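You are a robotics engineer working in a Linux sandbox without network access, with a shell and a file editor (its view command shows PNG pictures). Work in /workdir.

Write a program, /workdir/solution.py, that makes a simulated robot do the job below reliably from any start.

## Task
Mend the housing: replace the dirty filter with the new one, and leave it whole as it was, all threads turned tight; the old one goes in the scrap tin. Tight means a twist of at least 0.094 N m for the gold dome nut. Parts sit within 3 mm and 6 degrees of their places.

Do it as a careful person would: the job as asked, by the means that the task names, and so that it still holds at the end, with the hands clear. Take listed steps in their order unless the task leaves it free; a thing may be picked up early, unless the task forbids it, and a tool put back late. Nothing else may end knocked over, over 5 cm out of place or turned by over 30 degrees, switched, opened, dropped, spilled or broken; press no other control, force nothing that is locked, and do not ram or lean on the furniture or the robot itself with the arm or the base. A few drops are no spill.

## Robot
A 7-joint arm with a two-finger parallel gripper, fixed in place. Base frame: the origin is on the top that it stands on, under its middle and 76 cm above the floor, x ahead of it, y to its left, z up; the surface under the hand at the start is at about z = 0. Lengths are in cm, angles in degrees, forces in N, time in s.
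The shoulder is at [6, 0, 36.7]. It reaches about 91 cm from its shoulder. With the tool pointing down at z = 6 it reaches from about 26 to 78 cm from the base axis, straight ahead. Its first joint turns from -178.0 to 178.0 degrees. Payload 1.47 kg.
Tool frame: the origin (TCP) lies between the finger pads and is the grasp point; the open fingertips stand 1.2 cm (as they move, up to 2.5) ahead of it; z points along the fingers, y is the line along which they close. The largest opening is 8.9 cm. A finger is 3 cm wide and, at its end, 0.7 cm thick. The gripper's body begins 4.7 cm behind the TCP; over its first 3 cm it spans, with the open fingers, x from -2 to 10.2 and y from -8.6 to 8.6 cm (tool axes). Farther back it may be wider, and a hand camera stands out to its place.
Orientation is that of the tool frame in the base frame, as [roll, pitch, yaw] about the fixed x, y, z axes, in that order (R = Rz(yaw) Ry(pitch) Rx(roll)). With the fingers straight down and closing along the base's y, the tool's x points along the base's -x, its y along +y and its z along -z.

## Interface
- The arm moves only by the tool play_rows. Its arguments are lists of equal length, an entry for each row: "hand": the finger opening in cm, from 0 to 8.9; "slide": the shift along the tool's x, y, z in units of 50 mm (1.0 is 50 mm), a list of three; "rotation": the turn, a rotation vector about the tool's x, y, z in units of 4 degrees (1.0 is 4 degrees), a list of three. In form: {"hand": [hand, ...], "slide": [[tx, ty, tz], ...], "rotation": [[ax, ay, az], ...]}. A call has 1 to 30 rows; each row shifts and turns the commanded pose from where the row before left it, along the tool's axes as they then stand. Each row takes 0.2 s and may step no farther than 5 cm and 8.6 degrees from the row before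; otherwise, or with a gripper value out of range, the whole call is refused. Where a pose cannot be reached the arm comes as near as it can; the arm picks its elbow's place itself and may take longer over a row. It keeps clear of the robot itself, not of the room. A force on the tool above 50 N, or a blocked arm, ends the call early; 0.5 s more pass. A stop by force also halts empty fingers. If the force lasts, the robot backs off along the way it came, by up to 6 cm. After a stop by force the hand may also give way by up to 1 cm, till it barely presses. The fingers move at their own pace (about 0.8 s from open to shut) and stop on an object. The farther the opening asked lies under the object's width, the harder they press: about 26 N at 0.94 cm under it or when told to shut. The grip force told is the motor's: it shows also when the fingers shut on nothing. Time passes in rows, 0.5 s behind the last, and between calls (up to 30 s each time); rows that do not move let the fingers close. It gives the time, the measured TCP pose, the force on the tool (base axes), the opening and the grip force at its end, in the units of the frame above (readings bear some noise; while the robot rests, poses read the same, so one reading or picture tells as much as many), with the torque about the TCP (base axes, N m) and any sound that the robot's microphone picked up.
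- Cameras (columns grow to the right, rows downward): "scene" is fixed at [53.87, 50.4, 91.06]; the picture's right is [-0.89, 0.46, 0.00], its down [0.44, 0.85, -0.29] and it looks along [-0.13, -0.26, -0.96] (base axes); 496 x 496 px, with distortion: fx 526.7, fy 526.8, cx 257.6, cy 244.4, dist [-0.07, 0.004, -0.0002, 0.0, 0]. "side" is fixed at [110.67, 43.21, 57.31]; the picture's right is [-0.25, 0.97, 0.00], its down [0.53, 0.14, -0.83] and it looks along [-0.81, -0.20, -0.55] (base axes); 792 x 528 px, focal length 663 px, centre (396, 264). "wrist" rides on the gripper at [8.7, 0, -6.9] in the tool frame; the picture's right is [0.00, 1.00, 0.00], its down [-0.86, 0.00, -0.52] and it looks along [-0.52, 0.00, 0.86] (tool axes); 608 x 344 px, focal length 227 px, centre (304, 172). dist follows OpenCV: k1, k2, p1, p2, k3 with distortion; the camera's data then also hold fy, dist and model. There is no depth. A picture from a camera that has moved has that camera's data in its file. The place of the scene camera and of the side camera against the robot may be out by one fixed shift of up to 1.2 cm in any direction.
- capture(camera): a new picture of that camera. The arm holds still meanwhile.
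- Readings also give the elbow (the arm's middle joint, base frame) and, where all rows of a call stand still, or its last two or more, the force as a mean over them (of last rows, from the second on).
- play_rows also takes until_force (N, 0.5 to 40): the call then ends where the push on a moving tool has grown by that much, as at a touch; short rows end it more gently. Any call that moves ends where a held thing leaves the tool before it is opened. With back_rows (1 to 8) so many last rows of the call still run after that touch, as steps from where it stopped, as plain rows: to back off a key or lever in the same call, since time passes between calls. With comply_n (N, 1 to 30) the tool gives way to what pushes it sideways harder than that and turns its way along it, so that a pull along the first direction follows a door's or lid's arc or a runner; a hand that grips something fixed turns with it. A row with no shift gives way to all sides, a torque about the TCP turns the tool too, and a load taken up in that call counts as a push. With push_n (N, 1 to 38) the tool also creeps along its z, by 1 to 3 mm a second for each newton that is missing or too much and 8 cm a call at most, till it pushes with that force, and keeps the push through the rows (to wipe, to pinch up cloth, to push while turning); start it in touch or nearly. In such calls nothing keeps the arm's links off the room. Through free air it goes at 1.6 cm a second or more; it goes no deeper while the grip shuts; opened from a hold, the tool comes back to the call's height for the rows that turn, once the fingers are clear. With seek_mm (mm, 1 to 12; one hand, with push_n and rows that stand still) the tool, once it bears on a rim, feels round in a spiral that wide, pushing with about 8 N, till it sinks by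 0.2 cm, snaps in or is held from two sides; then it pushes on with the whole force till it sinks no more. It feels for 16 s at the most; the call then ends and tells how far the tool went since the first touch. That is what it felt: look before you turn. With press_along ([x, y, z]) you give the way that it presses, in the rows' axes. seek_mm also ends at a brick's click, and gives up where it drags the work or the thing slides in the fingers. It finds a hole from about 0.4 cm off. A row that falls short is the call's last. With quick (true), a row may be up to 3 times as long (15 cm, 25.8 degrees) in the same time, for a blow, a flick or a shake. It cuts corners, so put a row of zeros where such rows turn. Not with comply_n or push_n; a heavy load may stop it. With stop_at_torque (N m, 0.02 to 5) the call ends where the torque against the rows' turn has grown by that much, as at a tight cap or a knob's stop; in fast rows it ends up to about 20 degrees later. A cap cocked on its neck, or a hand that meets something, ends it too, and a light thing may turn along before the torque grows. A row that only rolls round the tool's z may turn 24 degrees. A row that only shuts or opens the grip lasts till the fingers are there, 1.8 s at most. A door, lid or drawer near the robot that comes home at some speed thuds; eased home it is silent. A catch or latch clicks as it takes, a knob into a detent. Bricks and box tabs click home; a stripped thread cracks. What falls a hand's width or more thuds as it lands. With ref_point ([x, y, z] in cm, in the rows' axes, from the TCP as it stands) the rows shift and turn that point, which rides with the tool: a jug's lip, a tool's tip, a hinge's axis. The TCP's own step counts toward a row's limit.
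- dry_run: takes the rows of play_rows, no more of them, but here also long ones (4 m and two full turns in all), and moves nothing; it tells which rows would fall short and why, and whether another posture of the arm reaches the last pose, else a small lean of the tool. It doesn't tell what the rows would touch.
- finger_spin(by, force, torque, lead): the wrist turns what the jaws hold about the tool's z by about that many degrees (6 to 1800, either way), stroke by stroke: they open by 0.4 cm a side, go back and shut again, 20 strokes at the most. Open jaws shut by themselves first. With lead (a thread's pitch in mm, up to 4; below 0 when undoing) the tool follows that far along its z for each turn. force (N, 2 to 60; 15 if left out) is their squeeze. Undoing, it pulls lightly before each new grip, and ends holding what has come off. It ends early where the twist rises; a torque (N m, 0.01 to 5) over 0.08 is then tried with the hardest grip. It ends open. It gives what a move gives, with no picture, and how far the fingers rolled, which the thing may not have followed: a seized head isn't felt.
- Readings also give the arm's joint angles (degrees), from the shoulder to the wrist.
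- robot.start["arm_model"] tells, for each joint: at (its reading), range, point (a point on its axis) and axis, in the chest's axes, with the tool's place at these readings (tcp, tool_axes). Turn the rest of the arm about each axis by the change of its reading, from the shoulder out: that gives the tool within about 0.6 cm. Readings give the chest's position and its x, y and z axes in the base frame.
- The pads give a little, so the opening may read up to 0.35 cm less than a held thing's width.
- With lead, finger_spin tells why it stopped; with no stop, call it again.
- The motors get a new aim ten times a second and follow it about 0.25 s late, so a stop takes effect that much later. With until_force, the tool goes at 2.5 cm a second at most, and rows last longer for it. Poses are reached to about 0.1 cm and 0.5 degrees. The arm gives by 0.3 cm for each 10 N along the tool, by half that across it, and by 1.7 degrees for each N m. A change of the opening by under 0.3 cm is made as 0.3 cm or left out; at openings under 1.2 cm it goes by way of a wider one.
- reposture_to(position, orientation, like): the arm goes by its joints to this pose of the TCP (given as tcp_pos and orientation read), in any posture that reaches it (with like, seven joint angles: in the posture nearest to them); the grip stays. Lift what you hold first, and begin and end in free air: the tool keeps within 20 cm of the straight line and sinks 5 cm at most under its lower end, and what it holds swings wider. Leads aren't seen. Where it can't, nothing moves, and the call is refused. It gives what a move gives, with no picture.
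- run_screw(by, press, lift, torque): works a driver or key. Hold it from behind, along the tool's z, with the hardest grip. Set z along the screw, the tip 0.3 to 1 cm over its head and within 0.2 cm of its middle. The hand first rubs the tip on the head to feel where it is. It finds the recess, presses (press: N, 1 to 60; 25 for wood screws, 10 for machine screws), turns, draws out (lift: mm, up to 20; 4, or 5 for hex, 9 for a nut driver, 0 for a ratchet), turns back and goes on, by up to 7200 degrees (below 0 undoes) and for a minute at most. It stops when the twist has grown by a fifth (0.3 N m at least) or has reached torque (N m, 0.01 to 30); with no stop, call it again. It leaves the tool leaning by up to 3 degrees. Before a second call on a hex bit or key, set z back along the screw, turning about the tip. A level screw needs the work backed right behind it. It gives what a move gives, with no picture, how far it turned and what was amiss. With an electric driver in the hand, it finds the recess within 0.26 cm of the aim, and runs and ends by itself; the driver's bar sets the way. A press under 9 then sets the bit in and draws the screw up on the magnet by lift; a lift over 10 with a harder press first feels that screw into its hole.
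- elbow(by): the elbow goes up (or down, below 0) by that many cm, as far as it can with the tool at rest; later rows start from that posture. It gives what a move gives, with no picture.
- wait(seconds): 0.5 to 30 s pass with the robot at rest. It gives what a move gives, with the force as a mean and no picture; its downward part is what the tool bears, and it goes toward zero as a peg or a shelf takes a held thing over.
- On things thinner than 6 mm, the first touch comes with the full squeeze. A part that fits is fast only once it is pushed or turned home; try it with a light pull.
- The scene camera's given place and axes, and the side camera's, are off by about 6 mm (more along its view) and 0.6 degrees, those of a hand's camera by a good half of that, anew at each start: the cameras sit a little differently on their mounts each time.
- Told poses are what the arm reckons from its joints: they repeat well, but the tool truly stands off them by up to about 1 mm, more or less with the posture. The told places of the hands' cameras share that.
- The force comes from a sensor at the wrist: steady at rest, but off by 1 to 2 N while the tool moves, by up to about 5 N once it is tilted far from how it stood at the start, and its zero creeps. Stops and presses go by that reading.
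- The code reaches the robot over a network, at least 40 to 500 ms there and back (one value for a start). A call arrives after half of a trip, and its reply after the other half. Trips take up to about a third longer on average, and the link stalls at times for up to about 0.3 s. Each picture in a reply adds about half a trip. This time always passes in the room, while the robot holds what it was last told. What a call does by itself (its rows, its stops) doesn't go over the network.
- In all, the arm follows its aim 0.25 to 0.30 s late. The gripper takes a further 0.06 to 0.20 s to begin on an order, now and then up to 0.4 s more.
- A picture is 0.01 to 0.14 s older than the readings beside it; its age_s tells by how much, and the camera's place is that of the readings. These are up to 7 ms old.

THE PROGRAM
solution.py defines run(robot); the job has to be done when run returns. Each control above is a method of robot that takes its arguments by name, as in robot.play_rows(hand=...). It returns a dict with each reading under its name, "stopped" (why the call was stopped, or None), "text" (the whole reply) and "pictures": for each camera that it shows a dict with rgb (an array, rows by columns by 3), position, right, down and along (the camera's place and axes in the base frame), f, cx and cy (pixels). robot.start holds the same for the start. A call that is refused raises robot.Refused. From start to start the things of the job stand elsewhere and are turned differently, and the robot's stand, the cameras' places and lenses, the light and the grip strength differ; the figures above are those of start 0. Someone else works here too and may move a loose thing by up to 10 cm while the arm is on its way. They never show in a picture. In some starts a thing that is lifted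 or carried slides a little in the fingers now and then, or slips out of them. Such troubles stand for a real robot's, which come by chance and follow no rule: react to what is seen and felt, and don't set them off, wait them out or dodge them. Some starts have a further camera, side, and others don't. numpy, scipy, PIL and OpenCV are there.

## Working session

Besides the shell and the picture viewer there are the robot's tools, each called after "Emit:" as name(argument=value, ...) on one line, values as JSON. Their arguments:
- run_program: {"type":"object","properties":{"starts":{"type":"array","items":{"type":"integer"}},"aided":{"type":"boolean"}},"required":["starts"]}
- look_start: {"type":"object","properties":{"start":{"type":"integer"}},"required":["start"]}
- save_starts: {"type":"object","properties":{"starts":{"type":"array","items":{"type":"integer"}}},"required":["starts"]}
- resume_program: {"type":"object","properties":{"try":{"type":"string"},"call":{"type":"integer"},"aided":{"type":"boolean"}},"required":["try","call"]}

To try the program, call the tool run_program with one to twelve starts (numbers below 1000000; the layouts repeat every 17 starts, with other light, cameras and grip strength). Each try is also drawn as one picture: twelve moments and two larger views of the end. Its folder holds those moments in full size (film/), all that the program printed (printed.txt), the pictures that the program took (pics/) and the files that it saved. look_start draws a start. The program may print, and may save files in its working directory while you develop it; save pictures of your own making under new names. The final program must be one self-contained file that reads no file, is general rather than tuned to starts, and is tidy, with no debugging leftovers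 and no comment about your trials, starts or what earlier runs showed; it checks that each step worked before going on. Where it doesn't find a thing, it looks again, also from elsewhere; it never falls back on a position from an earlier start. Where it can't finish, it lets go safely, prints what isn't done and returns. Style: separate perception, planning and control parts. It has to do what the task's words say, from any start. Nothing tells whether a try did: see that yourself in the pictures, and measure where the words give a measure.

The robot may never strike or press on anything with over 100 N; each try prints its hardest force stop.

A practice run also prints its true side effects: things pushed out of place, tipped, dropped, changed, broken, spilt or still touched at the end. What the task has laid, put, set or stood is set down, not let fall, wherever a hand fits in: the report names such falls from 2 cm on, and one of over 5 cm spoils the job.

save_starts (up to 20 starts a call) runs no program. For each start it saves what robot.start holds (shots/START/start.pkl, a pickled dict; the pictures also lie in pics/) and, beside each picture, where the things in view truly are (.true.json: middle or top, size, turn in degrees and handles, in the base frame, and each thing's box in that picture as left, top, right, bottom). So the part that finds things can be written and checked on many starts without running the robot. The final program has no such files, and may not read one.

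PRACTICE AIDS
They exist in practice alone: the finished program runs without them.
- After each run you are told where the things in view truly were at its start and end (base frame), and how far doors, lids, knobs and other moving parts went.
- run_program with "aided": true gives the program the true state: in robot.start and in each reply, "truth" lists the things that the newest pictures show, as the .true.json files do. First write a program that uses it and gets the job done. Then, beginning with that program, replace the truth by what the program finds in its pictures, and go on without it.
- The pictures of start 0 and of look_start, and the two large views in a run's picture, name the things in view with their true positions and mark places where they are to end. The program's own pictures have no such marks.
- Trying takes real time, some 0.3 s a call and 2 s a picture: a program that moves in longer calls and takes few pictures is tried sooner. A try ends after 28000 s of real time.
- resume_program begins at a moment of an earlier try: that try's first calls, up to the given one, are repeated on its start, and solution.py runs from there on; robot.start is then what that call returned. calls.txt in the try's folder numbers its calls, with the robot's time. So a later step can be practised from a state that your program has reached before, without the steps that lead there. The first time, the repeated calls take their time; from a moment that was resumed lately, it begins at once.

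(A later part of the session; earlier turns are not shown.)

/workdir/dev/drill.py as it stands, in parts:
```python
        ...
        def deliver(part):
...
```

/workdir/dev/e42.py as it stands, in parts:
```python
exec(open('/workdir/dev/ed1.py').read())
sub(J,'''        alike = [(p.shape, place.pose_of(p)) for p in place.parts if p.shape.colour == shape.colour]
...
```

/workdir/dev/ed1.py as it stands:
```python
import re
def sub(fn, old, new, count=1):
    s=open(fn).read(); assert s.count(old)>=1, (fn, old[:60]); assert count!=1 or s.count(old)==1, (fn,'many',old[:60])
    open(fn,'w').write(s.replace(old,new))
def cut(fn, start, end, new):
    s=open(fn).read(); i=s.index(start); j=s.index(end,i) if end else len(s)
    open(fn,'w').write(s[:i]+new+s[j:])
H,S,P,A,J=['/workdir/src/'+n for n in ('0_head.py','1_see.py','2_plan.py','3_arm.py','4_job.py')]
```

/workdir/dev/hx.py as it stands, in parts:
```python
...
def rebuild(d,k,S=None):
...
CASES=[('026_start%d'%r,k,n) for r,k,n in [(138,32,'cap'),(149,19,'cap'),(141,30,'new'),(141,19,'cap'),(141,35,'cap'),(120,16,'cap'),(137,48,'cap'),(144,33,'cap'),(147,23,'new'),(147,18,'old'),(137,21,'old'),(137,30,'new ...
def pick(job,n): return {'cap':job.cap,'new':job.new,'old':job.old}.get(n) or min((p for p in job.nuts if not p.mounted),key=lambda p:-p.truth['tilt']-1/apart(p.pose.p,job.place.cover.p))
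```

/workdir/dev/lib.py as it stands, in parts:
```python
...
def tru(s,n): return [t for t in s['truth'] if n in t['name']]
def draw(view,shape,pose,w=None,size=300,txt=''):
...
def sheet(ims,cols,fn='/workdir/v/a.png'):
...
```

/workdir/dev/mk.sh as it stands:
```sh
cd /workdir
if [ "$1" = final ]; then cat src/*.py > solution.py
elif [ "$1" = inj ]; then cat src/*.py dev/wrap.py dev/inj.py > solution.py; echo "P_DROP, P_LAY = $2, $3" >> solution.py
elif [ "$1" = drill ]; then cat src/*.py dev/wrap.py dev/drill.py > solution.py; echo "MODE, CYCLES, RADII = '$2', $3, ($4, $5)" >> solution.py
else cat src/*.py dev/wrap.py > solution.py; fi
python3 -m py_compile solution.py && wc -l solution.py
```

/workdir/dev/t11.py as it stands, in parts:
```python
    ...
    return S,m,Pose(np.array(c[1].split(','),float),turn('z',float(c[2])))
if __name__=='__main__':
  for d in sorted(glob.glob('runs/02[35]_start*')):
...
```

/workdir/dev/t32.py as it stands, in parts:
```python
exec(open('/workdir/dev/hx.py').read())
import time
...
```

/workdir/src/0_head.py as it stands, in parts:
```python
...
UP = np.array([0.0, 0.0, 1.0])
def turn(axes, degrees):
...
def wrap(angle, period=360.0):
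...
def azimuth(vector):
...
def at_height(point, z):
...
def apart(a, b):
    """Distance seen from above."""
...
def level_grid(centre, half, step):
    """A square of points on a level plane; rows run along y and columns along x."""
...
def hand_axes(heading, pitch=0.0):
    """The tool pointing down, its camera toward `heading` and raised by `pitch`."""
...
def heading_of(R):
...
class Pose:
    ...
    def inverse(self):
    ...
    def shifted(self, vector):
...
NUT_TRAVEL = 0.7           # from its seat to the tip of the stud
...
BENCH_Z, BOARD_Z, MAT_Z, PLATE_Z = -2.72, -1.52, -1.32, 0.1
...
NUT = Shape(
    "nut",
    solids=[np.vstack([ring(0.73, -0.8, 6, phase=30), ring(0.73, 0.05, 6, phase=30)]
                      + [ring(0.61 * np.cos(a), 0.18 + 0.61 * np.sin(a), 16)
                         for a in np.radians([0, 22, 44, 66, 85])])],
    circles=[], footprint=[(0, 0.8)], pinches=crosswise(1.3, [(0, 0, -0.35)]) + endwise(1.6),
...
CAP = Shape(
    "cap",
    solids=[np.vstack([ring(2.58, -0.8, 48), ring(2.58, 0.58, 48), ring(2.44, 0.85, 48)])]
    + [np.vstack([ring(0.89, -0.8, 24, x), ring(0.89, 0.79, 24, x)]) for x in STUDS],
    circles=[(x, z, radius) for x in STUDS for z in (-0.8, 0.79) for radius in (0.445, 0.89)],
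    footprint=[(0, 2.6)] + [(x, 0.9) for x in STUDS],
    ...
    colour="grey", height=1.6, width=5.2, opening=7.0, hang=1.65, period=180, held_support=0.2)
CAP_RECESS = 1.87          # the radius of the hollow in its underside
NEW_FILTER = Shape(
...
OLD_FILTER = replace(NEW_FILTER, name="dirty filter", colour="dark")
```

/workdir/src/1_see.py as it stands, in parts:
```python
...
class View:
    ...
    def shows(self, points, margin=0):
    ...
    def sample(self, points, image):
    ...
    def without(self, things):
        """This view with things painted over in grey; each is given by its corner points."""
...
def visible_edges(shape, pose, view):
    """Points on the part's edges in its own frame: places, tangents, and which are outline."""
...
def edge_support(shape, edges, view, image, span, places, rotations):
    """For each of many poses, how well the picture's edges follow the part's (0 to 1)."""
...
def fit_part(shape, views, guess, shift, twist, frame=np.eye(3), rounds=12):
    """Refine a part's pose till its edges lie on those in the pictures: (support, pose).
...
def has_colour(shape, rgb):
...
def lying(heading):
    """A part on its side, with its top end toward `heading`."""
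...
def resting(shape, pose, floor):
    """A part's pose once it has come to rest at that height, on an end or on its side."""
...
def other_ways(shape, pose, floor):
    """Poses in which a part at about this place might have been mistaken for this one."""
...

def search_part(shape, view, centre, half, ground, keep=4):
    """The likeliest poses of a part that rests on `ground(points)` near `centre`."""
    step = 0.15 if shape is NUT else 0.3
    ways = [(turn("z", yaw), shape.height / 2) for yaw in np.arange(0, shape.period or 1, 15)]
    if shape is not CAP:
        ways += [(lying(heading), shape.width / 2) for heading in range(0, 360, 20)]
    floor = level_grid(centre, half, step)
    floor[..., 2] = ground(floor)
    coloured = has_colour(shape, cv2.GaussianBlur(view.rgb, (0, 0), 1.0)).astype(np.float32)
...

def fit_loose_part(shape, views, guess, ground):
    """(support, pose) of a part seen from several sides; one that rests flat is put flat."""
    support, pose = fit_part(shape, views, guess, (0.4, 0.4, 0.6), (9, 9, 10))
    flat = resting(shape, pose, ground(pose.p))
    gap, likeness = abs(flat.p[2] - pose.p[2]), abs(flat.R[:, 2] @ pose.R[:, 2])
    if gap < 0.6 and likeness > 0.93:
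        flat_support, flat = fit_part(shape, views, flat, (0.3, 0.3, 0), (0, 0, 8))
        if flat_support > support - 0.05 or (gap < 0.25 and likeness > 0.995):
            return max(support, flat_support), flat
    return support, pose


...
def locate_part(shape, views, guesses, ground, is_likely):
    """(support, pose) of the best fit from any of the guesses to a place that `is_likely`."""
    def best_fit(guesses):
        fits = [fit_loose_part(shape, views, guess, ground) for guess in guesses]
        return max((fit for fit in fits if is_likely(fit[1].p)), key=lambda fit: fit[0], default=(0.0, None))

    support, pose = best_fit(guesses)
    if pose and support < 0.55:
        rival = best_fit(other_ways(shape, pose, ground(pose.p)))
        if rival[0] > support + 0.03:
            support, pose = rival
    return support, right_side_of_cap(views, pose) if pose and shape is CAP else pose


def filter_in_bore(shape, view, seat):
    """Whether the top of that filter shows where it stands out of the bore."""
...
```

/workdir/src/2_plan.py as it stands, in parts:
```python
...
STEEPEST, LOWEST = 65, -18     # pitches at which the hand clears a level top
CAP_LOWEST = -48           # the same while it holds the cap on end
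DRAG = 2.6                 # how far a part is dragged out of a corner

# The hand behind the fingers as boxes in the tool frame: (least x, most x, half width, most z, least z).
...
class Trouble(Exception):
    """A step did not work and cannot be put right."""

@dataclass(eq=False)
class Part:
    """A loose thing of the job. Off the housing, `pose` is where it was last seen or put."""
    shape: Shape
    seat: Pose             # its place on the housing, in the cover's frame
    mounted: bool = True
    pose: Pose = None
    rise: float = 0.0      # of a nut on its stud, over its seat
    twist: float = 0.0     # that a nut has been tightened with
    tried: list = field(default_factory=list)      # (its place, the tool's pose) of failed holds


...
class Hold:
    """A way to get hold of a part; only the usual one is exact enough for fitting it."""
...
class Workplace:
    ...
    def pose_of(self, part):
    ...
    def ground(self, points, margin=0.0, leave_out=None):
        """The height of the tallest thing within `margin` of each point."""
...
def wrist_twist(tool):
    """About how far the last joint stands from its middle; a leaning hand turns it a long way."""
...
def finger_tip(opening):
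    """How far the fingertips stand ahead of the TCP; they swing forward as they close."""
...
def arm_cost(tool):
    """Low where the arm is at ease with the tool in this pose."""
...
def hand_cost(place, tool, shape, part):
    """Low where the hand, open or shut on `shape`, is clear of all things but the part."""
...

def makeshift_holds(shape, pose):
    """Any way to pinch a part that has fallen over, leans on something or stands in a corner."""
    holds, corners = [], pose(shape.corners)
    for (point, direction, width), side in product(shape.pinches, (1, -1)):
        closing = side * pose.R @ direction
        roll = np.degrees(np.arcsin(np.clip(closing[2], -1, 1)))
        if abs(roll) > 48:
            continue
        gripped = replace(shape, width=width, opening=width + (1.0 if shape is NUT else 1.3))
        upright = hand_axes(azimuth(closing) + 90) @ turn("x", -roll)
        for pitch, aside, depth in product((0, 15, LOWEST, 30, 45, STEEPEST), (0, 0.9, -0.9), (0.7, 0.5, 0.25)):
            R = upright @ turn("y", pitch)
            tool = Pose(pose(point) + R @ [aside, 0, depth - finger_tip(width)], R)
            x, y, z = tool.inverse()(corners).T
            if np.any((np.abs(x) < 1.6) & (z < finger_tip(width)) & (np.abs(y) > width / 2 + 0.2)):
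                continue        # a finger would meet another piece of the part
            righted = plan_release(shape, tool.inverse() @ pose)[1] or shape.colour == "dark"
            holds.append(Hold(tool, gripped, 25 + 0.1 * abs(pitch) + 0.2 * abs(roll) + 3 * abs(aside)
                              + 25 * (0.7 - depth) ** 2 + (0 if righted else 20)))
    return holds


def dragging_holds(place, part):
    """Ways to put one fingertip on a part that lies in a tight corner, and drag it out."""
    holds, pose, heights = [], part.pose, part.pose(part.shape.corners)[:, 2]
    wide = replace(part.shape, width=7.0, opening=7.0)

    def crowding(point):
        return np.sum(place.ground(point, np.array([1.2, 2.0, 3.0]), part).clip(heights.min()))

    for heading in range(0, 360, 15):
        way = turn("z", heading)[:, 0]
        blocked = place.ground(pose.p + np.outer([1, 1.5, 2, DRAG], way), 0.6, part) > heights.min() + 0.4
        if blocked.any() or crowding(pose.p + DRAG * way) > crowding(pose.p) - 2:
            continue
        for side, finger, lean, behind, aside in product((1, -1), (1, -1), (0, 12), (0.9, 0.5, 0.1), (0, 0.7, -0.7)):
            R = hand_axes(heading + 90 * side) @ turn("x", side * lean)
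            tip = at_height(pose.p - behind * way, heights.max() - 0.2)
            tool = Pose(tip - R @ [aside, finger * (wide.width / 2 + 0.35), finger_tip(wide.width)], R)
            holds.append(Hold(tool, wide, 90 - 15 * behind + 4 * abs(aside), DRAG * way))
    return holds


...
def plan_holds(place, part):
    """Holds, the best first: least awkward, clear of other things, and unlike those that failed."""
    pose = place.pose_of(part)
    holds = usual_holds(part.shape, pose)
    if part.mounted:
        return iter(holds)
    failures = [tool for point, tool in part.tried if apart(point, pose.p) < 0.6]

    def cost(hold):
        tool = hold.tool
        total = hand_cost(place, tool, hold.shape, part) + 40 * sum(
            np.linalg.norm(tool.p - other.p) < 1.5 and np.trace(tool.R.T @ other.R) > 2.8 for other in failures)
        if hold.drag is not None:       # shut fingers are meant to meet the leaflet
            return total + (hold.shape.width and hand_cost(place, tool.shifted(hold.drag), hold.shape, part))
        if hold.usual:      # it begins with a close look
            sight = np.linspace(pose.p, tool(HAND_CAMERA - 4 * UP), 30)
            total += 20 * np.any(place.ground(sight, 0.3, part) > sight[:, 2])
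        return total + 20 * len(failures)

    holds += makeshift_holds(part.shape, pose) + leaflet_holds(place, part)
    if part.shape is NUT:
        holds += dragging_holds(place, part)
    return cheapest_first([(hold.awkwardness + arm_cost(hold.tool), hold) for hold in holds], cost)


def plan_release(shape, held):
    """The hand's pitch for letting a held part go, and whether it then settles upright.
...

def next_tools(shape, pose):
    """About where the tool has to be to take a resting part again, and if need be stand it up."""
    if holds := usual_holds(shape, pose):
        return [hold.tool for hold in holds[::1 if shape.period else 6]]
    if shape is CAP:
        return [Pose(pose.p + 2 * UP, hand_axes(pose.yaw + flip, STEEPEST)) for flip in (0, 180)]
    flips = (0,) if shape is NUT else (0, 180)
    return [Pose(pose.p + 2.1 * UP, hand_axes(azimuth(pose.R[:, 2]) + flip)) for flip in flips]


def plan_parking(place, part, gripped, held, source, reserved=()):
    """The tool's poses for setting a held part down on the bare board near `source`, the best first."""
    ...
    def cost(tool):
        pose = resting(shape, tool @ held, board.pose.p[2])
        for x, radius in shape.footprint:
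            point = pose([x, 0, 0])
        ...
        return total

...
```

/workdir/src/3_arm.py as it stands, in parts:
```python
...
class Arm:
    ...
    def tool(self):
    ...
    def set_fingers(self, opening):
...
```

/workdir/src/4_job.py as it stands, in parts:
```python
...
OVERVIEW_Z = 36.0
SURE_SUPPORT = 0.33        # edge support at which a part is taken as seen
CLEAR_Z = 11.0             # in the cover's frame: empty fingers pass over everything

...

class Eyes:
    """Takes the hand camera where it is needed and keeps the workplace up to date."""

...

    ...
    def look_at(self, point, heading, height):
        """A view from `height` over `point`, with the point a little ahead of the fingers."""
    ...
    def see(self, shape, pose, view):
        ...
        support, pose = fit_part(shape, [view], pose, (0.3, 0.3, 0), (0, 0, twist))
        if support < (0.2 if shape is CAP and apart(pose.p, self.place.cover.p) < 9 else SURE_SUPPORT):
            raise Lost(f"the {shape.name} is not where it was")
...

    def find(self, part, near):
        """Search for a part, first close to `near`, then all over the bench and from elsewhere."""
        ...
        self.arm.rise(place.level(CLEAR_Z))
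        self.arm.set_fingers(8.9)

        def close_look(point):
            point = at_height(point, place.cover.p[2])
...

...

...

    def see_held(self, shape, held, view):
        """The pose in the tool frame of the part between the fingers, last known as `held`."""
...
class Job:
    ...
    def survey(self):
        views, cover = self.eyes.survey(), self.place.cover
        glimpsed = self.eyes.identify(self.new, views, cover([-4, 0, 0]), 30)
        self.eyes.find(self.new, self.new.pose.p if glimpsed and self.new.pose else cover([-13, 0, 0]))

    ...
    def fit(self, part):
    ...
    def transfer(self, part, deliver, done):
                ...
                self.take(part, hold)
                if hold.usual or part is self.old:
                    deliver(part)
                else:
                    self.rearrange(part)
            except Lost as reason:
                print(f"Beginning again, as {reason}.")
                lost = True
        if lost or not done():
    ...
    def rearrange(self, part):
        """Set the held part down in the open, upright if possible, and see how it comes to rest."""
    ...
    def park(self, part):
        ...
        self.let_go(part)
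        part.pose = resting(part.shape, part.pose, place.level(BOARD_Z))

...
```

View /workdir/v/a.png

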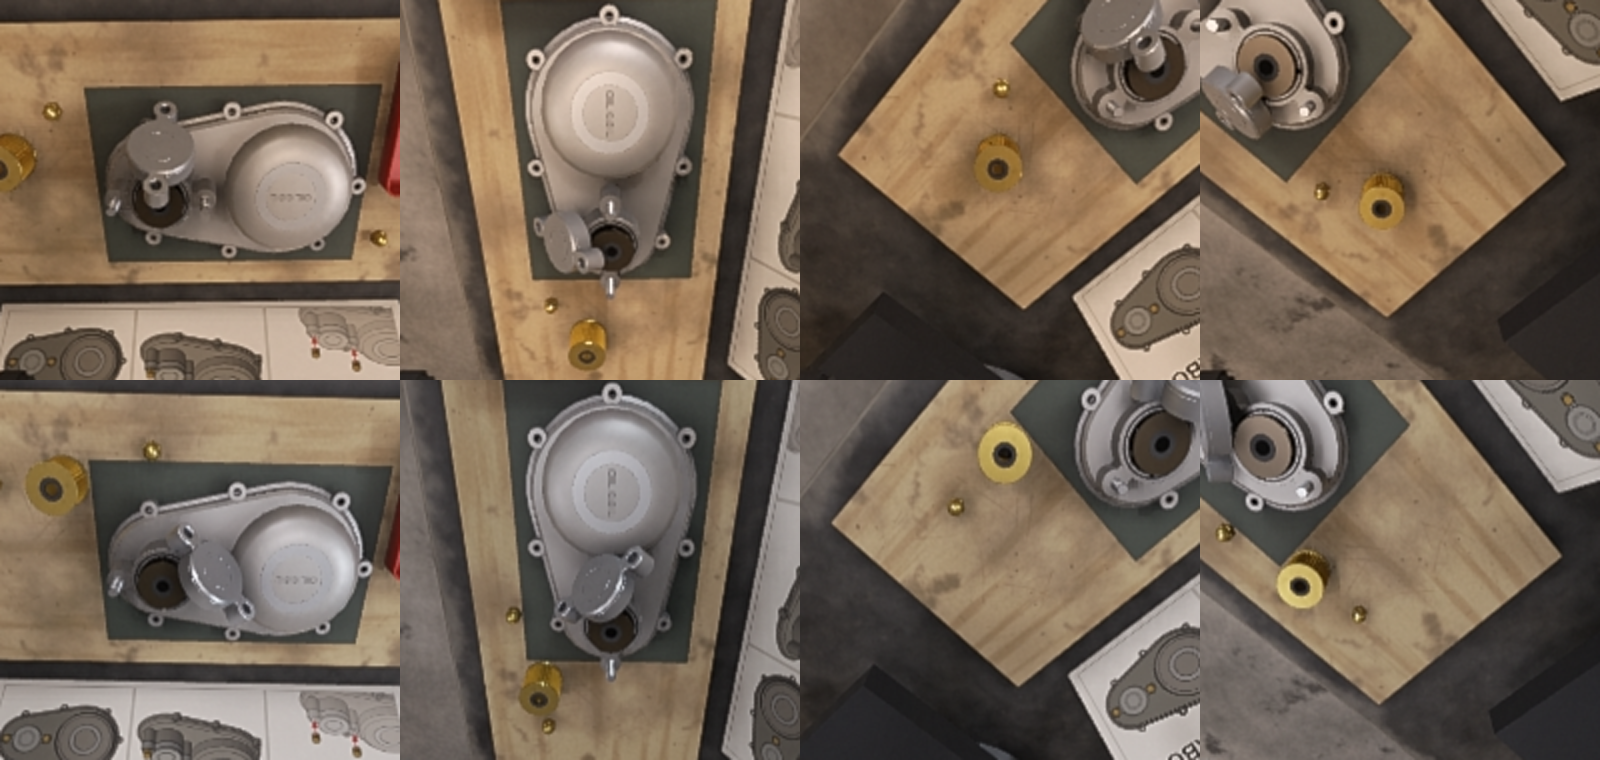

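```bash
cd /workdir && cat > dev/t33.py <<'EOF'
exec(open('/workdir/dev/hx.py').read())
import time,sys
def search_leaning(shape, views, centre, half, ground, keep=10):
    """The likeliest poses of a part that leans on something near `centre`."""
    body = replace(shape, solids=shape.solids[:1], circles=[(0, -0.8, 2.58), (0, 0.85, 2.44)]) if shape is CAP else shape
    floor = level_grid(centre, half, 0.4).reshape(-1, 3)
    floor[:, 2] = ground(floor)
    places = np.vstack([floor + height * UP for height in (0.9, 1.9, 2.9, 3.9)])
    for view in views:
        coloured = has_colour(shape, cv2.GaussianBlur(view.rgb, (0, 0), 1.0)).astype(np.float32)
        places = places[(view.sample(places[None], cv2.blur(coloured, (15, 15)))[0] > 0.55) & view.shows(places, 10)]
    images = [cv2.GaussianBlur(view.colour, (0, 0), 2.0) for view in views]

    def support(shape, places, R):
        return sum(edge_support(shape, [e[::2] for e in visible_edges(shape, Pose(places.mean(0), R), view)],
                                view, image, 2.8, places, R[None]) for view, image in zip(views, images))

    tiles = np.floor(places[:, 0] / 7) * 1000 + np.floor(places[:, 1] / 7)
    found = []
    for tilt, count in ((18, 6), (36, 11), (54, 15), (72, 18), (90, 20)):
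        for R, tile in product(turn("yz", [(tilt, 360 * k / count) for k in range(count)]), np.unique(tiles)):
            batch = places[tiles == tile]
            s = support(body, batch, R)
            found += [(s[i], Pose(batch[i], R)) for i in np.argsort(-s)[:5]]
    chosen = []
    for s, pose in sorted(found, key=lambda entry: -entry[0]):
        if len(chosen) < keep and not any(np.linalg.norm(pose.p - other.p) < 1.5 and abs(pose.R[:, 2] @ other.R[:, 2]) > 0.85 for other in chosen):
            chosen.append(pose)
    out=[]
    for pose in chosen:
        s,pose = fit_part(body, views, pose, (0.3, 0.3, 0.5), (8, 8, 8), rounds=6)
        R = max(pose.R @ turn("z", np.arange(0, shape.period or 1, 12)[:, None]), key=lambda R: support(shape, pose.p[None], R)[0])
        out.append(Pose(pose.p,R))
    print('   places',len(places))
    return out
if __name__=='__main__':
  ims=[]
  for d,k in [('033_start1',16),('033_start4',16),('033_start2',16),('033_start5',16)]+[(d,k) for d,k,n in CASES if n=='cap']:
    job,S,V=rebuild('runs/'+d,k); pl=job.place; cap=job.cap; cap.mounted=False; cap.pose=None
    t=tru(S[k],'cap')[0]; views=[V(k),V(k+1)]; t0=time.time()
    G=search_leaning(CAP,views,at_height(S[k]['tcp']['tcp_pos'],2.7),11,pl.ground); t1=time.time()
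    F=[fit_loose_part(CAP,views,g,pl.ground) for g in G]
    print(d,k,t['centre'],t['tilt'],f'{t1-t0:.0f}s {time.time()-t1:.0f}s',[(round(s,2),round(float(np.linalg.norm(p.p-t['centre'])),1)) for s,p in F])
    s,p=max(F,key=lambda f:f[0]); ims+=[draw(v,CAP,p,size=200,txt=f'{d[4:]} {s:.2f}') for v in views]
  sheet(ims,8)
EOF
python3 dev/t33.py
```

```text
   places 2741
033_start1 16 [41.4, 22.9, 5.6] 55 6s 3s [(0.24, 4.7), (0.26, 8.6), (0.44, 0.2), (0.19, 13.4), (0.14, 0.3), (0.23, 10.6), (0.2, 3.4), (0.22, 9.4), (0.26, 11.0), (0.17, 2.6)]
   places 2933
033_start4 16 [44.9, 19.6, 6.6] 62 7s 3s [(0.24, 17.0), (0.24, 9.4), (0.24, 7.2), (0.33, 18.0), (0.22, 7.1), (0.25, 8.8), (0.24, 8.4), (0.11, 7.7), (0.23, 8.0), (0.21, 6.0)]
   places 3662
033_start2 16 [40.1, 10.4, 2.2] 175 7s 6s [(0.47, 0.2), (0.47, 0.2), (0.46, 0.2), (0.21, 0.7), (0.2, 0.2), (0.37, 0.3), (0.47, 0.2), (0.31, 12.2), (0.46, 0.2), (0.47, 0.2)]
   places 3937
033_start5 16 [41.0, 9.8, 2.1] 175 7s 5s [(0.47, 0.3), (0.33, 1.7), (0.47, 0.3), (0.35, 0.6), (0.47, 0.3), (0.47, 0.3), (0.27, 1.6), (0.47, 0.3), (0.36, 0.6), (0.28, 0.5)]
   places 3453
026_start138 32 [39.8, 8.5, 2.0] 176 9s 5s [(0.49, 0.1), (0.49, 0.1), (0.49, 0.1), (0.48, 0.2), (0.46, 0.3), (0.49, 0.1), (0.49, 0.1), (0.48, 0.2), (0.48, 0.2), (0.49, 0.1)]
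   places 1787
026_start149 19 [32.9, 14.4, 2.1] 177 7s 9s [(0.55, 0.2), (0.55, 0.2), (0.55, 0.2), (0.55, 0.2), (0.54, 0.2), (0.54, 0.2), (0.54, 0.2), (0.55, 0.2), (0.55, 0.2), (0.54, 0.2)]
   places 4190
026_start141 19 [38.8, 18.1, 7.9] 1 10s 5s [(0.43, 0.2), (0.43, 0.2), (0.18, 0.2), (0.37, 15.4), (0.43, 0.2), (0.37, 15.9), (0.29, 9.2), (0.37, 14.8), (0.17, 0.6), (0.43, 0.2)]
   places 2007
026_start141 35 [29.0, 14.9, 2.0] 0 7s 7s [(0.47, 0.1), (0.47, 0.1), (0.47, 0.1), (0.47, 0.1), (0.47, 0.1), (0.13, 0.4), (0.47, 0.1), (0.47, 0.1), (0.14, 13.7), (0.12, 13.0)]
   places 3859
026_start120 16 [37.9, 13.7, 3.2] 23 7s 5s [(0.24, 14.1), (0.44, 0.2), (0.21, 2.1), (0.44, 0.2), (0.44, 0.2), (0.26, 7.5), (0.2, 1.3), (0.34, 0.2), (0.23, 0.9), (0.2, 5.2)]
   places 4299
026_start137 48 [40.8, 13.9, 3.7] 38 8s 4s [(0.3, 13.0), (0.29, 14.0), (0.47, 0.2), (0.31, 8.0), (0.09, 11.1), (0.25, 11.0), (0.09, 11.6), (0.21, 1.5), (0.21, 0.6), (0.26, 9.4)]
   places 3285
026_start144 33 [36.6, 14.5, 3.1] 20 7s 5s [(0.46, 0.2), (0.29, 7.8), (0.21, 0.6), (0.3, 13.0), (0.22, 0.5), (0.16, 0.5), (0.46, 0.2), (0.15, 0.3), (0.45, 0.2), (0.2, 7.3)]
```

```bash
cd /workdir && cat > dev/t34.py <<'EOF'
__name__='x'
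exec(open('/workdir/dev/t33.py').read())
d,k='033_start4',16
job,S,V=rebuild('runs/'+d,k); pl=job.place; cap=job.cap; cap.mounted=False; cap.pose=None
t=tru(S[k],'cap')[0]; print(t); ims=[]
body = replace(CAP, solids=CAP.solids[:1], circles=[(0, -0.8, 2.58), (0, 0.85, 2.44)])
for ks in ((16,17),(17,18),(18,19)):
    views=[V(i) for i in ks]
    F=[fit_part(CAP,views,Pose(np.array(t['centre']),turn('xz',[r,130])),(.3,.3,.3),(9,9,9)) for r in (62,-62)]
    s,p=max(F,key=lambda f:f[0]); print(ks,round(s,2),p.p.round(1),p.tilt, fit_part(body,views,p,(.1,.1,.1),(3,3,3))[0], pl.ground(p.p))
    ims+=[draw(v,CAP,p,size=260,txt=f'{s:.2f}') for v in views]
sheet(ims,6)
EOF
python3 dev/t34.py
```

```text
{'name': 'filter housing cap', 'centre': [44.9, 19.6, 6.6], 'size': [9.0, 5.2, 1.6], 'yaw': 130.0, 'tilt': 62, 'foot_top_z': [3.2, 10.1]}
(16, 17) 0.33 [44.8 19.5  6.6] 61.34624242192274 0.33056139945983887 5.76
(17, 18) 0.39 [44.8 19.5  6.6] 62.50033751927662 0.35616064071655273 5.76
(18, 19) 0.42 [44.9 19.5  6.5] 62.38018693042206 0.3987955152988434 5.76
```

View /workdir/v/a.png

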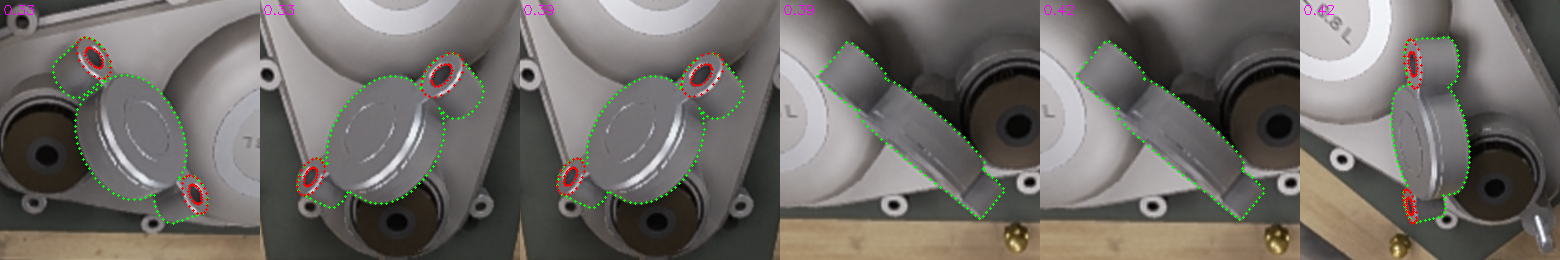

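```bash
cd /workdir && cat > dev/t34.py <<'EOF'
__name__='x'
exec(open('/workdir/dev/t33.py').read())
for d,k,n in [('033_start4',16,3),('033_start4',16,4),('033_start1',16,3),('026_start141',19,2),('026_start137',48,2)]:
    job,S,V=rebuild('runs/'+d,k); pl=job.place; cap=job.cap; cap.mounted=False; cap.pose=None
    t=tru(S[k],'cap')[0]; views=[V(k+i) for i in range(n)]
    G=search_leaning(CAP,views,at_height(S[k]['tcp']['tcp_pos'],2.7),11,pl.ground,20)
    F=[fit_loose_part(CAP,views,g,pl.ground) for g in G]
    def sunk(p):
        c=p(CAP.corners); return round(float(np.percentile(pl.ground(c,-0.3)-c[:,2],85)),1)
    print(d,n,[(i,round(s,2),round(float(np.linalg.norm(p.p-t['centre'])),1),sunk(p)) for i,(s,p) in enumerate(F) if s>0.24])
EOF
python3 dev/t34.py
```

```text
   places 2000
033_start4 3 [(4, 0.36, 0.1, -1.8)]
   places 1974
033_start4 4 [(5, 0.36, 0.1, -1.8), (17, 0.36, 0.1, -1.8)]
   places 2028
033_start1 3 [(0, 0.46, 0.1, -1.0)]
   places 4190
026_start141 2 [(0, 0.43, 0.2, -1.3), (1, 0.43, 0.2, -1.2), (3, 0.37, 15.4, 3.8), (4, 0.43, 0.2, -1.3), (5, 0.37, 15.9, 2.1), (6, 0.29, 9.2, 1.5), (7, 0.37, 14.8, 2.2), (9, 0.43, 0.2, -1.3), (10, 0.26, 1.2, 0.6), (11, 0.35, 18.1, 3.1), (13, 0.43, 0.2, -1.3), (14, 0.27, 8.1, -0.4), (16, 0.35, 0.4, -1.2), (17, 0.27, 15.3, 1.6), (19, 0.32, 0.4, -1.1)]
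   places 4299
026_start137 2 [(0, 0.3, 13.0, 3.6), (1, 0.29, 14.0, 1.6), (2, 0.47, 0.2, -0.7), (3, 0.31, 8.0, 0.8), (5, 0.25, 11.0, 2.4), (9, 0.26, 9.4, 0.4), (17, 0.26, 5.3, 1.7), (18, 0.27, 13.1, 3.7)]
```

```bash
cd /workdir && for n in $(ls runs | cut -c1-3 | sort -u | tail -18); do c=$(ls -d runs/${n}_* | wc -l); inj=$(cat runs/${n}_*/printed.txt | grep -c "INJ\|drop from"); echo "$n runs=$c inj=$inj $(cat runs/${n}_*/printed.txt | grep -o "the [a-z ]* slipped out\|the [a-z ]* has shifted" | sed 's/.*as the/the/' | sort | uniq -c | tr -s ' ' | tr '\n' ';')"; done
```

```text
016 runs=8 inj=0 
017 runs=4 inj=0 
018 runs=4 inj=0  2 the dirty filter slipped out;
019 runs=1 inj=0 
020 runs=1 inj=0 
021 runs=2 inj=0 
022 runs=1 inj=0 
023 runs=12 inj=0  1 the cap has shifted; 1 the cap slipped out; 1 the new filter has shifted; 2 the nut has shifted;
024 runs=4 inj=0 
025 runs=12 inj=0  1 the cap slipped out; 2 the dirty filter slipped out;
026 runs=10 inj=21  7 the cap has shifted; 7 the cap slipped out; 2 the dirty filter slipped out; 3 the new filter slipped out; 7 the nut slipped out;
027 runs=12 inj=0  2 the cap slipped out; 1 the dirty filter slipped out; 1 the new filter has shifted; 1 the new filter slipped out;
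028 runs=10 inj=0  1 the dirty filter slipped out; 1 the nut has shifted; 2 the nut slipped out;
029 runs=10 inj=18  5 the cap slipped out; 2 the dirty filter slipped out; 1 the new filter slipped out; 1 the nut has shifted; 14 the nut slipped out;
030 runs=1 inj=0 
031 runs=4 inj=12  3 the nut slipped out;
032 runs=4 inj=14  3 the nut slipped out;
033 runs=4 inj=4  1 the cap slipped out;
```

```bash
cd /workdir && cat > dev/e43.py <<'EOF'
exec(open('/workdir/dev/ed1.py').read())
sub(H,'''CAP_RECESS = 1.87 ''','''CAP_DISC = replace(CAP, solids=CAP.solids[:1], circles=[(0, -0.8, 2.58), (0, 0.85, 2.44)])
CAP_RECESS = 1.87 ''')
cut(S,'def search_part(','def fit_loose_part(','''def coloured_pixels(shape, view):
    return has_colour(shape, cv2.GaussianBlur(view.rgb, (0, 0), 1.0)).astype(np.float32)


def rough_support(shape, views, images, places, R):
    """The edge support, in blurred pictures, of a part turned to R at each of some nearby places."""
    middle = Pose(places.mean(0), R)
    return sum(edge_support(shape, [e[::2] for e in visible_edges(shape, middle, view)],
                            view, image, 2.2, places, R[None]) for view, image in zip(views, images))


def promising_poses(shape, views, images, places, R):
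    """(rough support, pose) of the best of the places in each tile of the bench."""
    found, tiles = [], np.floor(places[:, 0] / 8) * 1000 + np.floor(places[:, 1] / 8)
    for tile in np.unique(tiles):
        batch = places[tiles == tile]
        support = rough_support(shape, views, images, batch, R)
        found += [(support[i], Pose(batch[i], R)) for i in np.argsort(-support)[:30]]
    return found


def best_distinct(found, keep, distance, likeness):
    """The best of (support, pose) pairs, leaving out poses much like a better one."""
    chosen = []
    for _, pose in sorted(found, key=lambda entry: -entry[0]):
        if len(chosen) < keep and not any(
                apart(pose.p, other.p) < distance and pose.R[:, 2] @ other.R[:, 2] > likeness for other in chosen):
            chosen.append(pose)
    return chosen


def search_resting(shape, view, centre, half, ground):
    """The likeliest poses of a part that rests flat on `ground(points)` near `centre`."""
    step = 0.15 if shape is NUT else 0.3
    ways = [(turn("z", yaw), shape.height / 2) for yaw in np.arange(0, shape.period or 1, 15)]
    if shape is not CAP:
        ways += [(lying(heading), shape.width / 2) for heading in range(0, 360, 20)]
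    floor = level_grid(centre, half, step)
    floor[..., 2] = ground(floor)
    coloured, image, found = coloured_pixels(shape, view), cv2.GaussianBlur(view.colour, (0, 0), 1.4), []
    for R, height in ways:
        grid = floor + height * UP
        share = cv2.blur(view.sample(grid, coloured), (int(0.7 * shape.width / step) | 1,) * 2)
        found += promising_poses(shape, [view], [image], grid[(share > 0.55) & view.shows(grid, 5)], R)
    return best_distinct(found, 4, shape.width, 0.5)


def search_leaning(shape, views, centre, half, ground):
    """The same for a part that leans on something; the cap is found by its disc, then by its ears."""
    floor = level_grid(centre, half, 0.4).reshape(-1, 3)
    floor[:, 2] = ground(floor)
    places = np.vstack([floor + height * UP for height in (0.9, 1.9, 2.9, 3.9)])
    for view in views:
        share = view.sample(places[None], cv2.blur(coloured_pixels(shape, view), (15, 15)))[0]
        places = places[(share > 0.55) & view.shows(places, 10)] if len(places) else places
    images = [cv2.GaussianBlur(view.colour, (0, 0), 1.8) for view in views]
    body, found, poses = CAP_DISC if shape is CAP else shape, [], []
    for tilt, count in ((18, 6), (36, 11), (54, 15), (72, 18), (90, 20)):
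        for heading in np.arange(count) * 360 / count:
            found += promising_poses(body, views, images, places, turn("yz", [tilt, heading]))
    for guess in best_distinct(found, 16, 1.5, 0.85):
        pose = fit_part(body, views, guess, (0.3, 0.3, 0.5), (8, 8, 8), rounds=6)[1]
        spins = [pose.R @ turn("z", spin) for spin in np.arange(0, shape.period or 1, 12)]
        poses.append(Pose(pose.p, max(spins, key=lambda R: rough_support(shape, views, images, pose.p[None], R))))
    return poses


''')
sub(S,'''        share = view.sample(places[None], cv2.blur(coloured_pixels(shape, view), (15, 15)))[0]
        places = places[(share > 0.55) & view.shows(places, 10)] if len(places) else places
''','''        share = view.sample(places[None], cv2.blur(coloured_pixels(shape, view), (15, 15)))[0]
        likely &= (share > 0.55) & view.shows(places, 10)
''')
sub(S,'''(0.9, 1.9, 2.9, 3.9)])
''','''(0.9, 1.9, 2.9, 3.9)])
    likely = np.ones(len(places), bool)
''')
sub(S,'images, places, turn("yz"','images, places[likely], turn("yz"')
sub(S,'''to a place that `is_likely`."""''','''to a pose that `is_likely`."""''')
sub(S,'if is_likely(fit[1].p))','if is_likely(fit[1]))')
cut(J,'''        def close_look(point):''','''    def see_held(''','''        if self.search_closely(part, near):
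            return
        for x, headings in ((4, (90, 0)), (-14, (45, -45)), (22, (135, 45))):
            centre = place.cover([x, 0, 0])
            views = [self.look_at(centre, yaw + heading, 31) for heading in headings]
            glimpse = self.identify(part, views, centre, 32)
            if glimpse and self.search_closely(part, glimpse.pose.p):
                return
        raise Trouble(f"the {part.shape.name} is nowhere to be seen")

    def search_closely(self, part, point):
        """Look at a place from more and more sides till the part shows well; True if it shows at all."""
        place, sightings = self.place, []
        point = at_height(point, place.cover.p[2])
        view = cache(lambda heading: self.look_at(point, place.cover.yaw + heading, 15))
        for headings in ((90, 0), (0, -90), (90, 0, -90), (-90, -45), (90, 140)):
            if sighting := self.identify(part, list(map(view, headings)), point, 13):
                sightings.append(sighting)
                if sighting.support > GOOD_SUPPORT:
                    break
        if sightings:
            best = max(sightings, key=lambda sighting: sighting.support)
            part.pose, part.mounted = best.pose, best.mounted
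            part.rise = float(np.clip(best.pose.p[2] - place.seat(part).p[2], 0, NUT_TRAVEL)) * (part.shape is NUT)
        return bool(sightings)

    def identify(self, part, views, centre, half):
        """Where the views show a part whose place is not known, as a sighting; or None."""
        place, shape, seat = self.place, part.shape, self.place.seat(part)
        alike = [place.pose_of(other)(other.shape.corners) for other in place.parts
                 if other.shape.colour == shape.colour and place.pose_of(other)]
        views = [view.without(alike) for view in views]
        inside = next((p for p in place.parts if p.mounted and p.shape.period == 0), None)
        at_housing = all(view.shows(seat.p, 25) for view in views)
        in_bore = at_housing and shape.period == 0 and inside is None
        bore_covered = (at_housing and shape is CAP and inside
                        and not filter_in_bore(inside.shape, views[0], place.seat(inside)))
        guesses = [guess for view in views for guess in search_resting(shape, view, centre, half, place.ground)]
        if len(views) > 2 and shape is not NUT:
            guesses += search_leaning(shape, views, centre, half, place.ground)
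        if in_bore:
            guesses += other_ways(shape, seat.shifted(1.5 * UP), 0)
        elif at_housing and shape is NUT:
            guesses += [seat.shifted(rise * UP) for rise in (0, NUT_TRAVEL)]
        elif bore_covered:
            guesses += [Pose(seat.p + up * UP, seat.R @ turn("y", lean))
                        for up, lean in ((0, 0), (1.2, 0), (2.4, 0), (1.2, 15), (1.2, -15))]

        def is_likely(pose):        # not a picture on the leaflet, a part that is known, or a piece of the cover
            corners = pose(shape.corners)
            return (place.leaflet.inverse()(pose.p)[1] > -1.5
                    and all(apart(pose.p, other.mean(0)) > 1.1 for other in alike)
                    and (shape is not CAP or np.mean(place.ground(corners, -0.3) > corners[:, 2] + 0.3) < 0.15))

        support, pose = locate_part(shape, views, guesses, place.ground, is_likely)
        off_seat = np.inf if pose is None else apart(pose.p, seat.p)
        seated = off_seat < 0.4 and abs(pose.R[2, 2]) > 0.95
        if in_bore and (support < GOOD_SUPPORT or (seated and pose.p[2] < seat.p[2] + 0.6)):
            if all(filter_in_bore(shape, view, seat) for view in views):
                return Sighting(1.0, seat, True)
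        if support < (FAINT_SUPPORT if bore_covered and off_seat < 3 else SURE_SUPPORT):
            return None
        home = shape is NUT or (shape is CAP and pose.tilt < 5 and pose.p[2] < seat.p[2] + 0.25)
        return Sighting(support, pose, seated and home)

''')
sub(J,'''SURE_SUPPORT = 0.33        # edge support at which a part is taken as seen
''','''GOOD_SUPPORT = 0.42        # edge support at which a search ends
SURE_SUPPORT = 0.33        # the least at which a part is taken as seen
FAINT_SUPPORT = 0.2        # the same for the grey cap over the grey cover
''')
sub(J,'if support < (0.2 if shape is CAP','if support < (FAINT_SUPPORT if shape is CAP')
sub(J,'''class Eyes:''','''@dataclass
class Sighting:
    support: float
    pose: Pose
    mounted: bool


class Eyes:''')
sub(J,'''        glimpsed = self.eyes.identify(self.new, views, cover([-4, 0, 0]), 30)
        self.eyes.find(self.new, self.new.pose.p if glimpsed and self.new.pose else cover([-13, 0, 0]))''','''        glimpse = self.eyes.identify(self.new, views, cover([-4, 0, 0]), 30)
        self.eyes.find(self.new, glimpse.pose.p if glimpse else cover([-13, 0, 0]))''')
sub(J,'''        self.arm.set_fingers(8.9)

        if self.search''','''        self.arm.set_fingers(8.9)
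        if self.search''')
EOF
python3 dev/e43.py && sh dev/mk.sh && cat > dev/t35.py <<'EOF'
exec(open('/workdir/dev/hx.py').read())
import time
C=[('033_start1',16,'cap',3),('033_start4',16,'cap',3),('033_start1',16,'cap',2),('033_start4',16,'cap',2)]+[(d,k,n,2) for d,k,n in CASES]
for d,k,n,c in C:
    job,S,V=rebuild('runs/'+d,k); pl=job.place; part=pick(job,n); t=part.truth; part.mounted=False; part.pose=None
    if n=='old': job.new.mounted=False
    t0=time.time(); s=job.eyes.identify(part,[V(k+i) for i in range(c)],at_height(S[k]['tcp']['tcp_pos'],2.7),13)
    print(d,k,n,t['centre'],t['tilt'],'->',s and (round(s.support,2),round(float(np.linalg.norm(s.pose.p-t['centre'])),1),round(s.pose.tilt),s.mounted),f'{time.time()-t0:.0f}s')
EOF
python3 dev/t35.py
```

```text
1947 solution.py
033_start1 16 cap [41.4, 22.9, 5.6] 55 -> (0.46, 0.1, 55, np.False_) 38s
033_start4 16 cap [44.9, 19.6, 6.6] 62 -> (0.36, 0.1, 62, np.False_) 62s
033_start1 16 cap [41.4, 22.9, 5.6] 55 -> None 31s
033_start4 16 cap [44.9, 19.6, 6.6] 62 -> None 31s
026_start138 32 cap [39.8, 8.5, 2.0] 176 -> (0.49, 0.1, 178, np.False_) 24s
026_start149 19 cap [32.9, 14.4, 2.1] 177 -> (0.55, 0.2, 180, np.False_) 19s
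026_start141 30 new [41.6, 19.2, 7.0] 42 -> (0.66, 0.2, 40, np.False_) 8s
026_start141 19 cap [38.8, 18.1, 7.9] 1 -> (0.43, 0.2, 0, np.False_) 27s
026_start141 35 cap [29.0, 14.9, 2.0] 0 -> (0.47, 0.1, 0, np.False_) 22s
026_start120 16 cap [37.9, 13.7, 3.2] 23 -> (0.44, 0.2, 20, np.False_) 18s
026_start137 48 cap [40.8, 13.9, 3.7] 38 -> (0.47, 0.2, 38, np.False_) 19s
026_start144 33 cap [36.6, 14.5, 3.1] 20 -> (0.46, 0.2, 18, np.False_) 18s
026_start147 23 new [38.7, 7.9, 3.0] 96 -> (0.57, 0.3, 98, np.False_) 8s
026_start147 18 old [63.3, 21.0, 3.6] 0 -> (0.56, 0.2, 0, np.False_) 8s
026_start137 21 old [61.1, 15.2, 3.2] 0 -> (0.54, 0.1, 0, np.False_) 12s
026_start137 30 new [26.6, 22.3, 3.1] 90 -> (0.61, 0.1, 90, np.False_) 3s
026_start143 12 nut [35.3, 17.5, 2.2] 0 -> (0.51, 0.3, 0, np.False_) 6s
026_start140 12 nut [38.1, 25.1, 2.2] 0 -> (0.63, 0.1, 0, np.False_) 3s
026_start115 14 nut [44.7, 20.7, 3.7] 90 -> (0.59, 0.3, 90, np.False_) 3s
026_start149 14 nut [30.5, 17.5, 1.9] 90 -> (0.46, 0.1, 90, np.False_) 4s
026_start144 12 nut [35.3, 21.1, 2.2] 0 -> (0.56, 0.3, 0, np.False_) 3s
026_start141 14 nut [44.2, 28.3, 1.9] 90 -> (0.43, 0.1, 90, np.False_) 4s
026_start137 14 nut [43.0, 28.9, 1.9] 90 -> (0.44, 0.1, 90, np.False_) 4s
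026_start149 37 new [40.3, 17.6, 5.0] 0 -> None 5s
026_start138 27 new [41.2, 18.9, 5.0] 0 -> (1.0, 0.1, 0, True) 5s
```

```bash
cd /workdir && cat > dev/t36.py <<'EOF'
exec(open('/workdir/dev/hx.py').read())
import time
def ang(R):
    h=heading_of(R); e=Rotation.from_matrix(hand_axes(h).T@R).as_euler('XYZ',degrees=True); return f"h{wrap(h):.0f} r{e[0]:.0f} p{e[1]:.0f}"
job,S,V=rebuild('runs/033_start5',16); pl=job.place; cap=job.cap; cap.mounted=False
print([pl.pose_of(p).p.round(1) for p in pl.parts])
for p,yaw in [((31,24),105),((31,24),60),((31,24),135),((25,26),90),((25,26),135),((25,26),45),((25,20),90),((58,13),0),((58,13),45),((41,28.5),0),((48,28.5),0),((30,15),0),((30,20),0)]:
    cap.pose=Pose(np.array([*p,2.0]),turn('xz',[180,yaw]))
    Hs=[h for h in makeshift_holds(CAP,cap.pose) if plan_release(CAP,h.tool.inverse()@cap.pose)[1]]
    sc=sorted(((h.awkwardness+arm_cost(h.tool)+hand_cost(pl,h.tool,h.shape,cap),i) for i,h in enumerate(Hs)))
    h=Hs[sc[0][1]]; held=h.tool.inverse()@cap.pose
    print(p,yaw,len(Hs),f"awk{h.awkwardness:.0f} arm{arm_cost(h.tool):.0f} hand{hand_cost(pl,h.tool,h.shape,cap):.0f} w{h.shape.width} {ang(h.tool.R)} J{wrist_twist(h.tool):.0f} held{held.p.round(1)} rel{plan_release(CAP,held)[0]:.0f}")
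cap.pose=None
t=next(plan_parking(pl,cap,h.shape,held,np.array([31,24,2.]))); print(t.p.round(1),ang(t.R),arm_cost(t),hand_cost(pl,t,h.shape,cap))
EOF
python3 dev/t36.py
```

```text
[array([34.6, 27.9,  2. ]), array([41.3, 27.8,  2. ]), array([41. ,  9.8,  2.1]), array([40.9, 18.8,  4.9]), array([31.2, 11.2,  3.2])]
(31, 24) 105 92 awk35 arm37 hand4 w1.78 h-75 r0 p65 J165 held[0.6 0.  5.3] rel-47
(31, 24) 60 92 awk35 arm48 hand1 w5.2 h-98 r0 p65 J169 held[-0.9  0.   1.7] rel-47
(31, 24) 135 92 awk39 arm41 hand0 w1.78 h-65 r0 p65 J166 held[ 0.5 -1.2  5.3] rel-47
(25, 26) 90 92 awk39 arm41 hand0 w1.78 h-70 r0 p65 J166 held[0.5 1.2 5.3] rel-47
(25, 26) 135 92 awk35 arm47 hand0 w5.2 h-67 r0 p65 J169 held[-0.9  0.   1.7] rel-47
(25, 26) 45 92 awk39 arm53 hand5 w1.78 h-155 r0 p65 J171 held[ 0.5 -1.2  5.3] rel-47
(25, 20) 90 92 awk39 arm51 hand0 w1.78 h-70 r0 p65 J170 held[0.5 1.2 5.3] rel-47
(58, 13) 0 92 awk39 arm168 hand39 w1.78 h-180 r0 p65 J170 held[0.6 0.  5.5] rel-47
(58, 13) 45 92 awk39 arm85 hand132 w1.78 h-115 r0 p65 J146 held[0.5 1.2 5.3] rel-47
(41, 28.5) 0 92 awk39 arm50 hand8 w5.2 h-22 r-0 p65 J170 held[-0.9  0.   2. ] rel-47
(48, 28.5) 0 92 awk39 arm47 hand15 w1.78 h-20 r-0 p65 J169 held[ 0.5 -1.2  5.3] rel-47
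(30, 15) 0 92 awk39 arm50 hand293 w1.78 h160 r0 p65 J170 held[ 0.5 -1.2  5.3] rel-47
(30, 20) 0 92 awk34 arm62 hand1 w5.2 h-22 r-0 p65 J174 held[-0.9 -0.   1.5] rel-47
[28.6 26.6  5.7] h120 r-0 p-47 0.3327630470888613 0.0
```

```bash
cd /workdir && cat > dev/e44.py <<'EOF'
exec(open('/workdir/dev/ed1.py').read())
sub(P,'''    tried: list = field(default_factory=list) ''','''    detours: int = 0       # how often it has been set down since it was last held the usual way
    tried: list = field(default_factory=list) ''')
cut(P,'def makeshift_holds(','def dragging_holds(','''def makeshift_holds(part):
    """Any way to pinch a part that has fallen over, leans on something or stands in a corner."""
    shape, pose, holds = part.shape, part.pose, []
    for (point, direction, width), side in product(shape.pinches, (1, -1)):
        closing = side * pose.R @ direction
        roll = np.degrees(np.arcsin(np.clip(closing[2], -1, 1)))
        if abs(roll) > 48:
            continue
        gripped = replace(shape, width=width, opening=width + (1.0 if shape is NUT else 1.3))
        level = hand_axes(azimuth(closing) + 90) @ turn("x", -roll)
        for pitch, aside, depth in product(PITCHES, (0, 0.9, -0.9), (0.7, 0.5, 0.25)):
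            R = level @ turn("y", pitch)
            tool = Pose(pose(point) + R @ [aside, 0, depth - finger_tip(width)], R)
            held = tool.inverse() @ pose
            x, y, z = held(shape.corners).T
            if np.any((np.abs(x) < 1.6) & (z < finger_tip(width)) & (np.abs(y) > width / 2 + 0.2)):
                continue        # a finger would meet another piece of the part
            shaky = 3 * abs(aside) + 25 * (0.7 - depth) ** 2 + 2 * abs(point[0])
            righted = shape is OLD_FILTER or plan_release(shape, held)[1]
            holds.append(Hold(tool, gripped, 25 + 0.1 * abs(pitch) + 0.2 * abs(roll) + shaky
                              + (0 if righted else 20 + 80 * part.detours)))
    return holds


''')
sub(P,'''CAP_LOWEST = -48 ''','''PITCHES = (0, 15, 30, 45, STEEPEST, LOWEST)
CAP_LOWEST = -48 ''')
sub(P,'''PITCHES = (0, 15, 30, 45, STEEPEST, LOWEST)
CAP_LOWEST = -48           # the same while it holds the cap on end
''','''CAP_LOWEST = -48           # the same while it holds the cap on end
PITCHES = (LOWEST, 0, 15, 30, 45, STEEPEST)
''')
sub(P,'makeshift_holds(part.shape, pose)','makeshift_holds(part)')
sub(P,'''def next_tools(''','''def toppled(shape, pose, floor):
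    """Where a part that is let go in this pose comes to rest, as it tips over its lowest edge."""
    corners, rest = pose(shape.corners), resting(shape, pose, floor)
    lever = pose.p - corners[corners[:, 2].argmin()]
    reach = np.sqrt(max(0.0, lever @ lever - (rest.p[2] - floor) ** 2))
    return rest.shifted((reach / (np.hypot(*lever[:2]) + 1e-6) - 1) * at_height(lever, 0))


def next_tools(''')
sub(P,'pose = resting(shape, tool @ held, board.pose.p[2])','pose = toppled(shape, tool @ held, board.pose.p[2])')
sub(J,'part.pose = resting(part.shape, part.pose, place.level(BOARD_Z))','part.pose = toppled(part.shape, part.pose, place.level(BOARD_Z))')
sub(J,'''                if hold.usual or part is self.old:
                    deliver(part)
                else:
                    self.rearrange(part)
''','''                if hold.usual or part is self.old:
                    part.detours = 0
                    deliver(part)
                else:
                    self.rearrange(part)
                    part.detours += 1
''')
EOF
python3 dev/e44.py && sed -i 's/makeshift_holds(CAP,cap.pose)/makeshift_holds(cap)/' dev/t36.py && python3 dev/t36.py | tail -4 && sh dev/mk.sh drill cap 3 0.5 4.0
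```

```text
(48, 28.5) 0 92 awk46 arm47 hand15 w1.78 h-20 r-0 p65 J169 held[ 0.5 -1.2  5.3] rel-47
(30, 15) 0 92 awk46 arm50 hand293 w1.78 h160 r0 p65 J170 held[ 0.5 -1.2  5.3] rel-47
(30, 20) 0 92 awk34 arm62 hand1 w5.2 h-22 r-0 p65 J174 held[-0.9 -0.   1.5] rel-47
[27.3 24.   5.7] h120 r-0 p-47 0.2845121182715784 0.0
2006 solution.py
```

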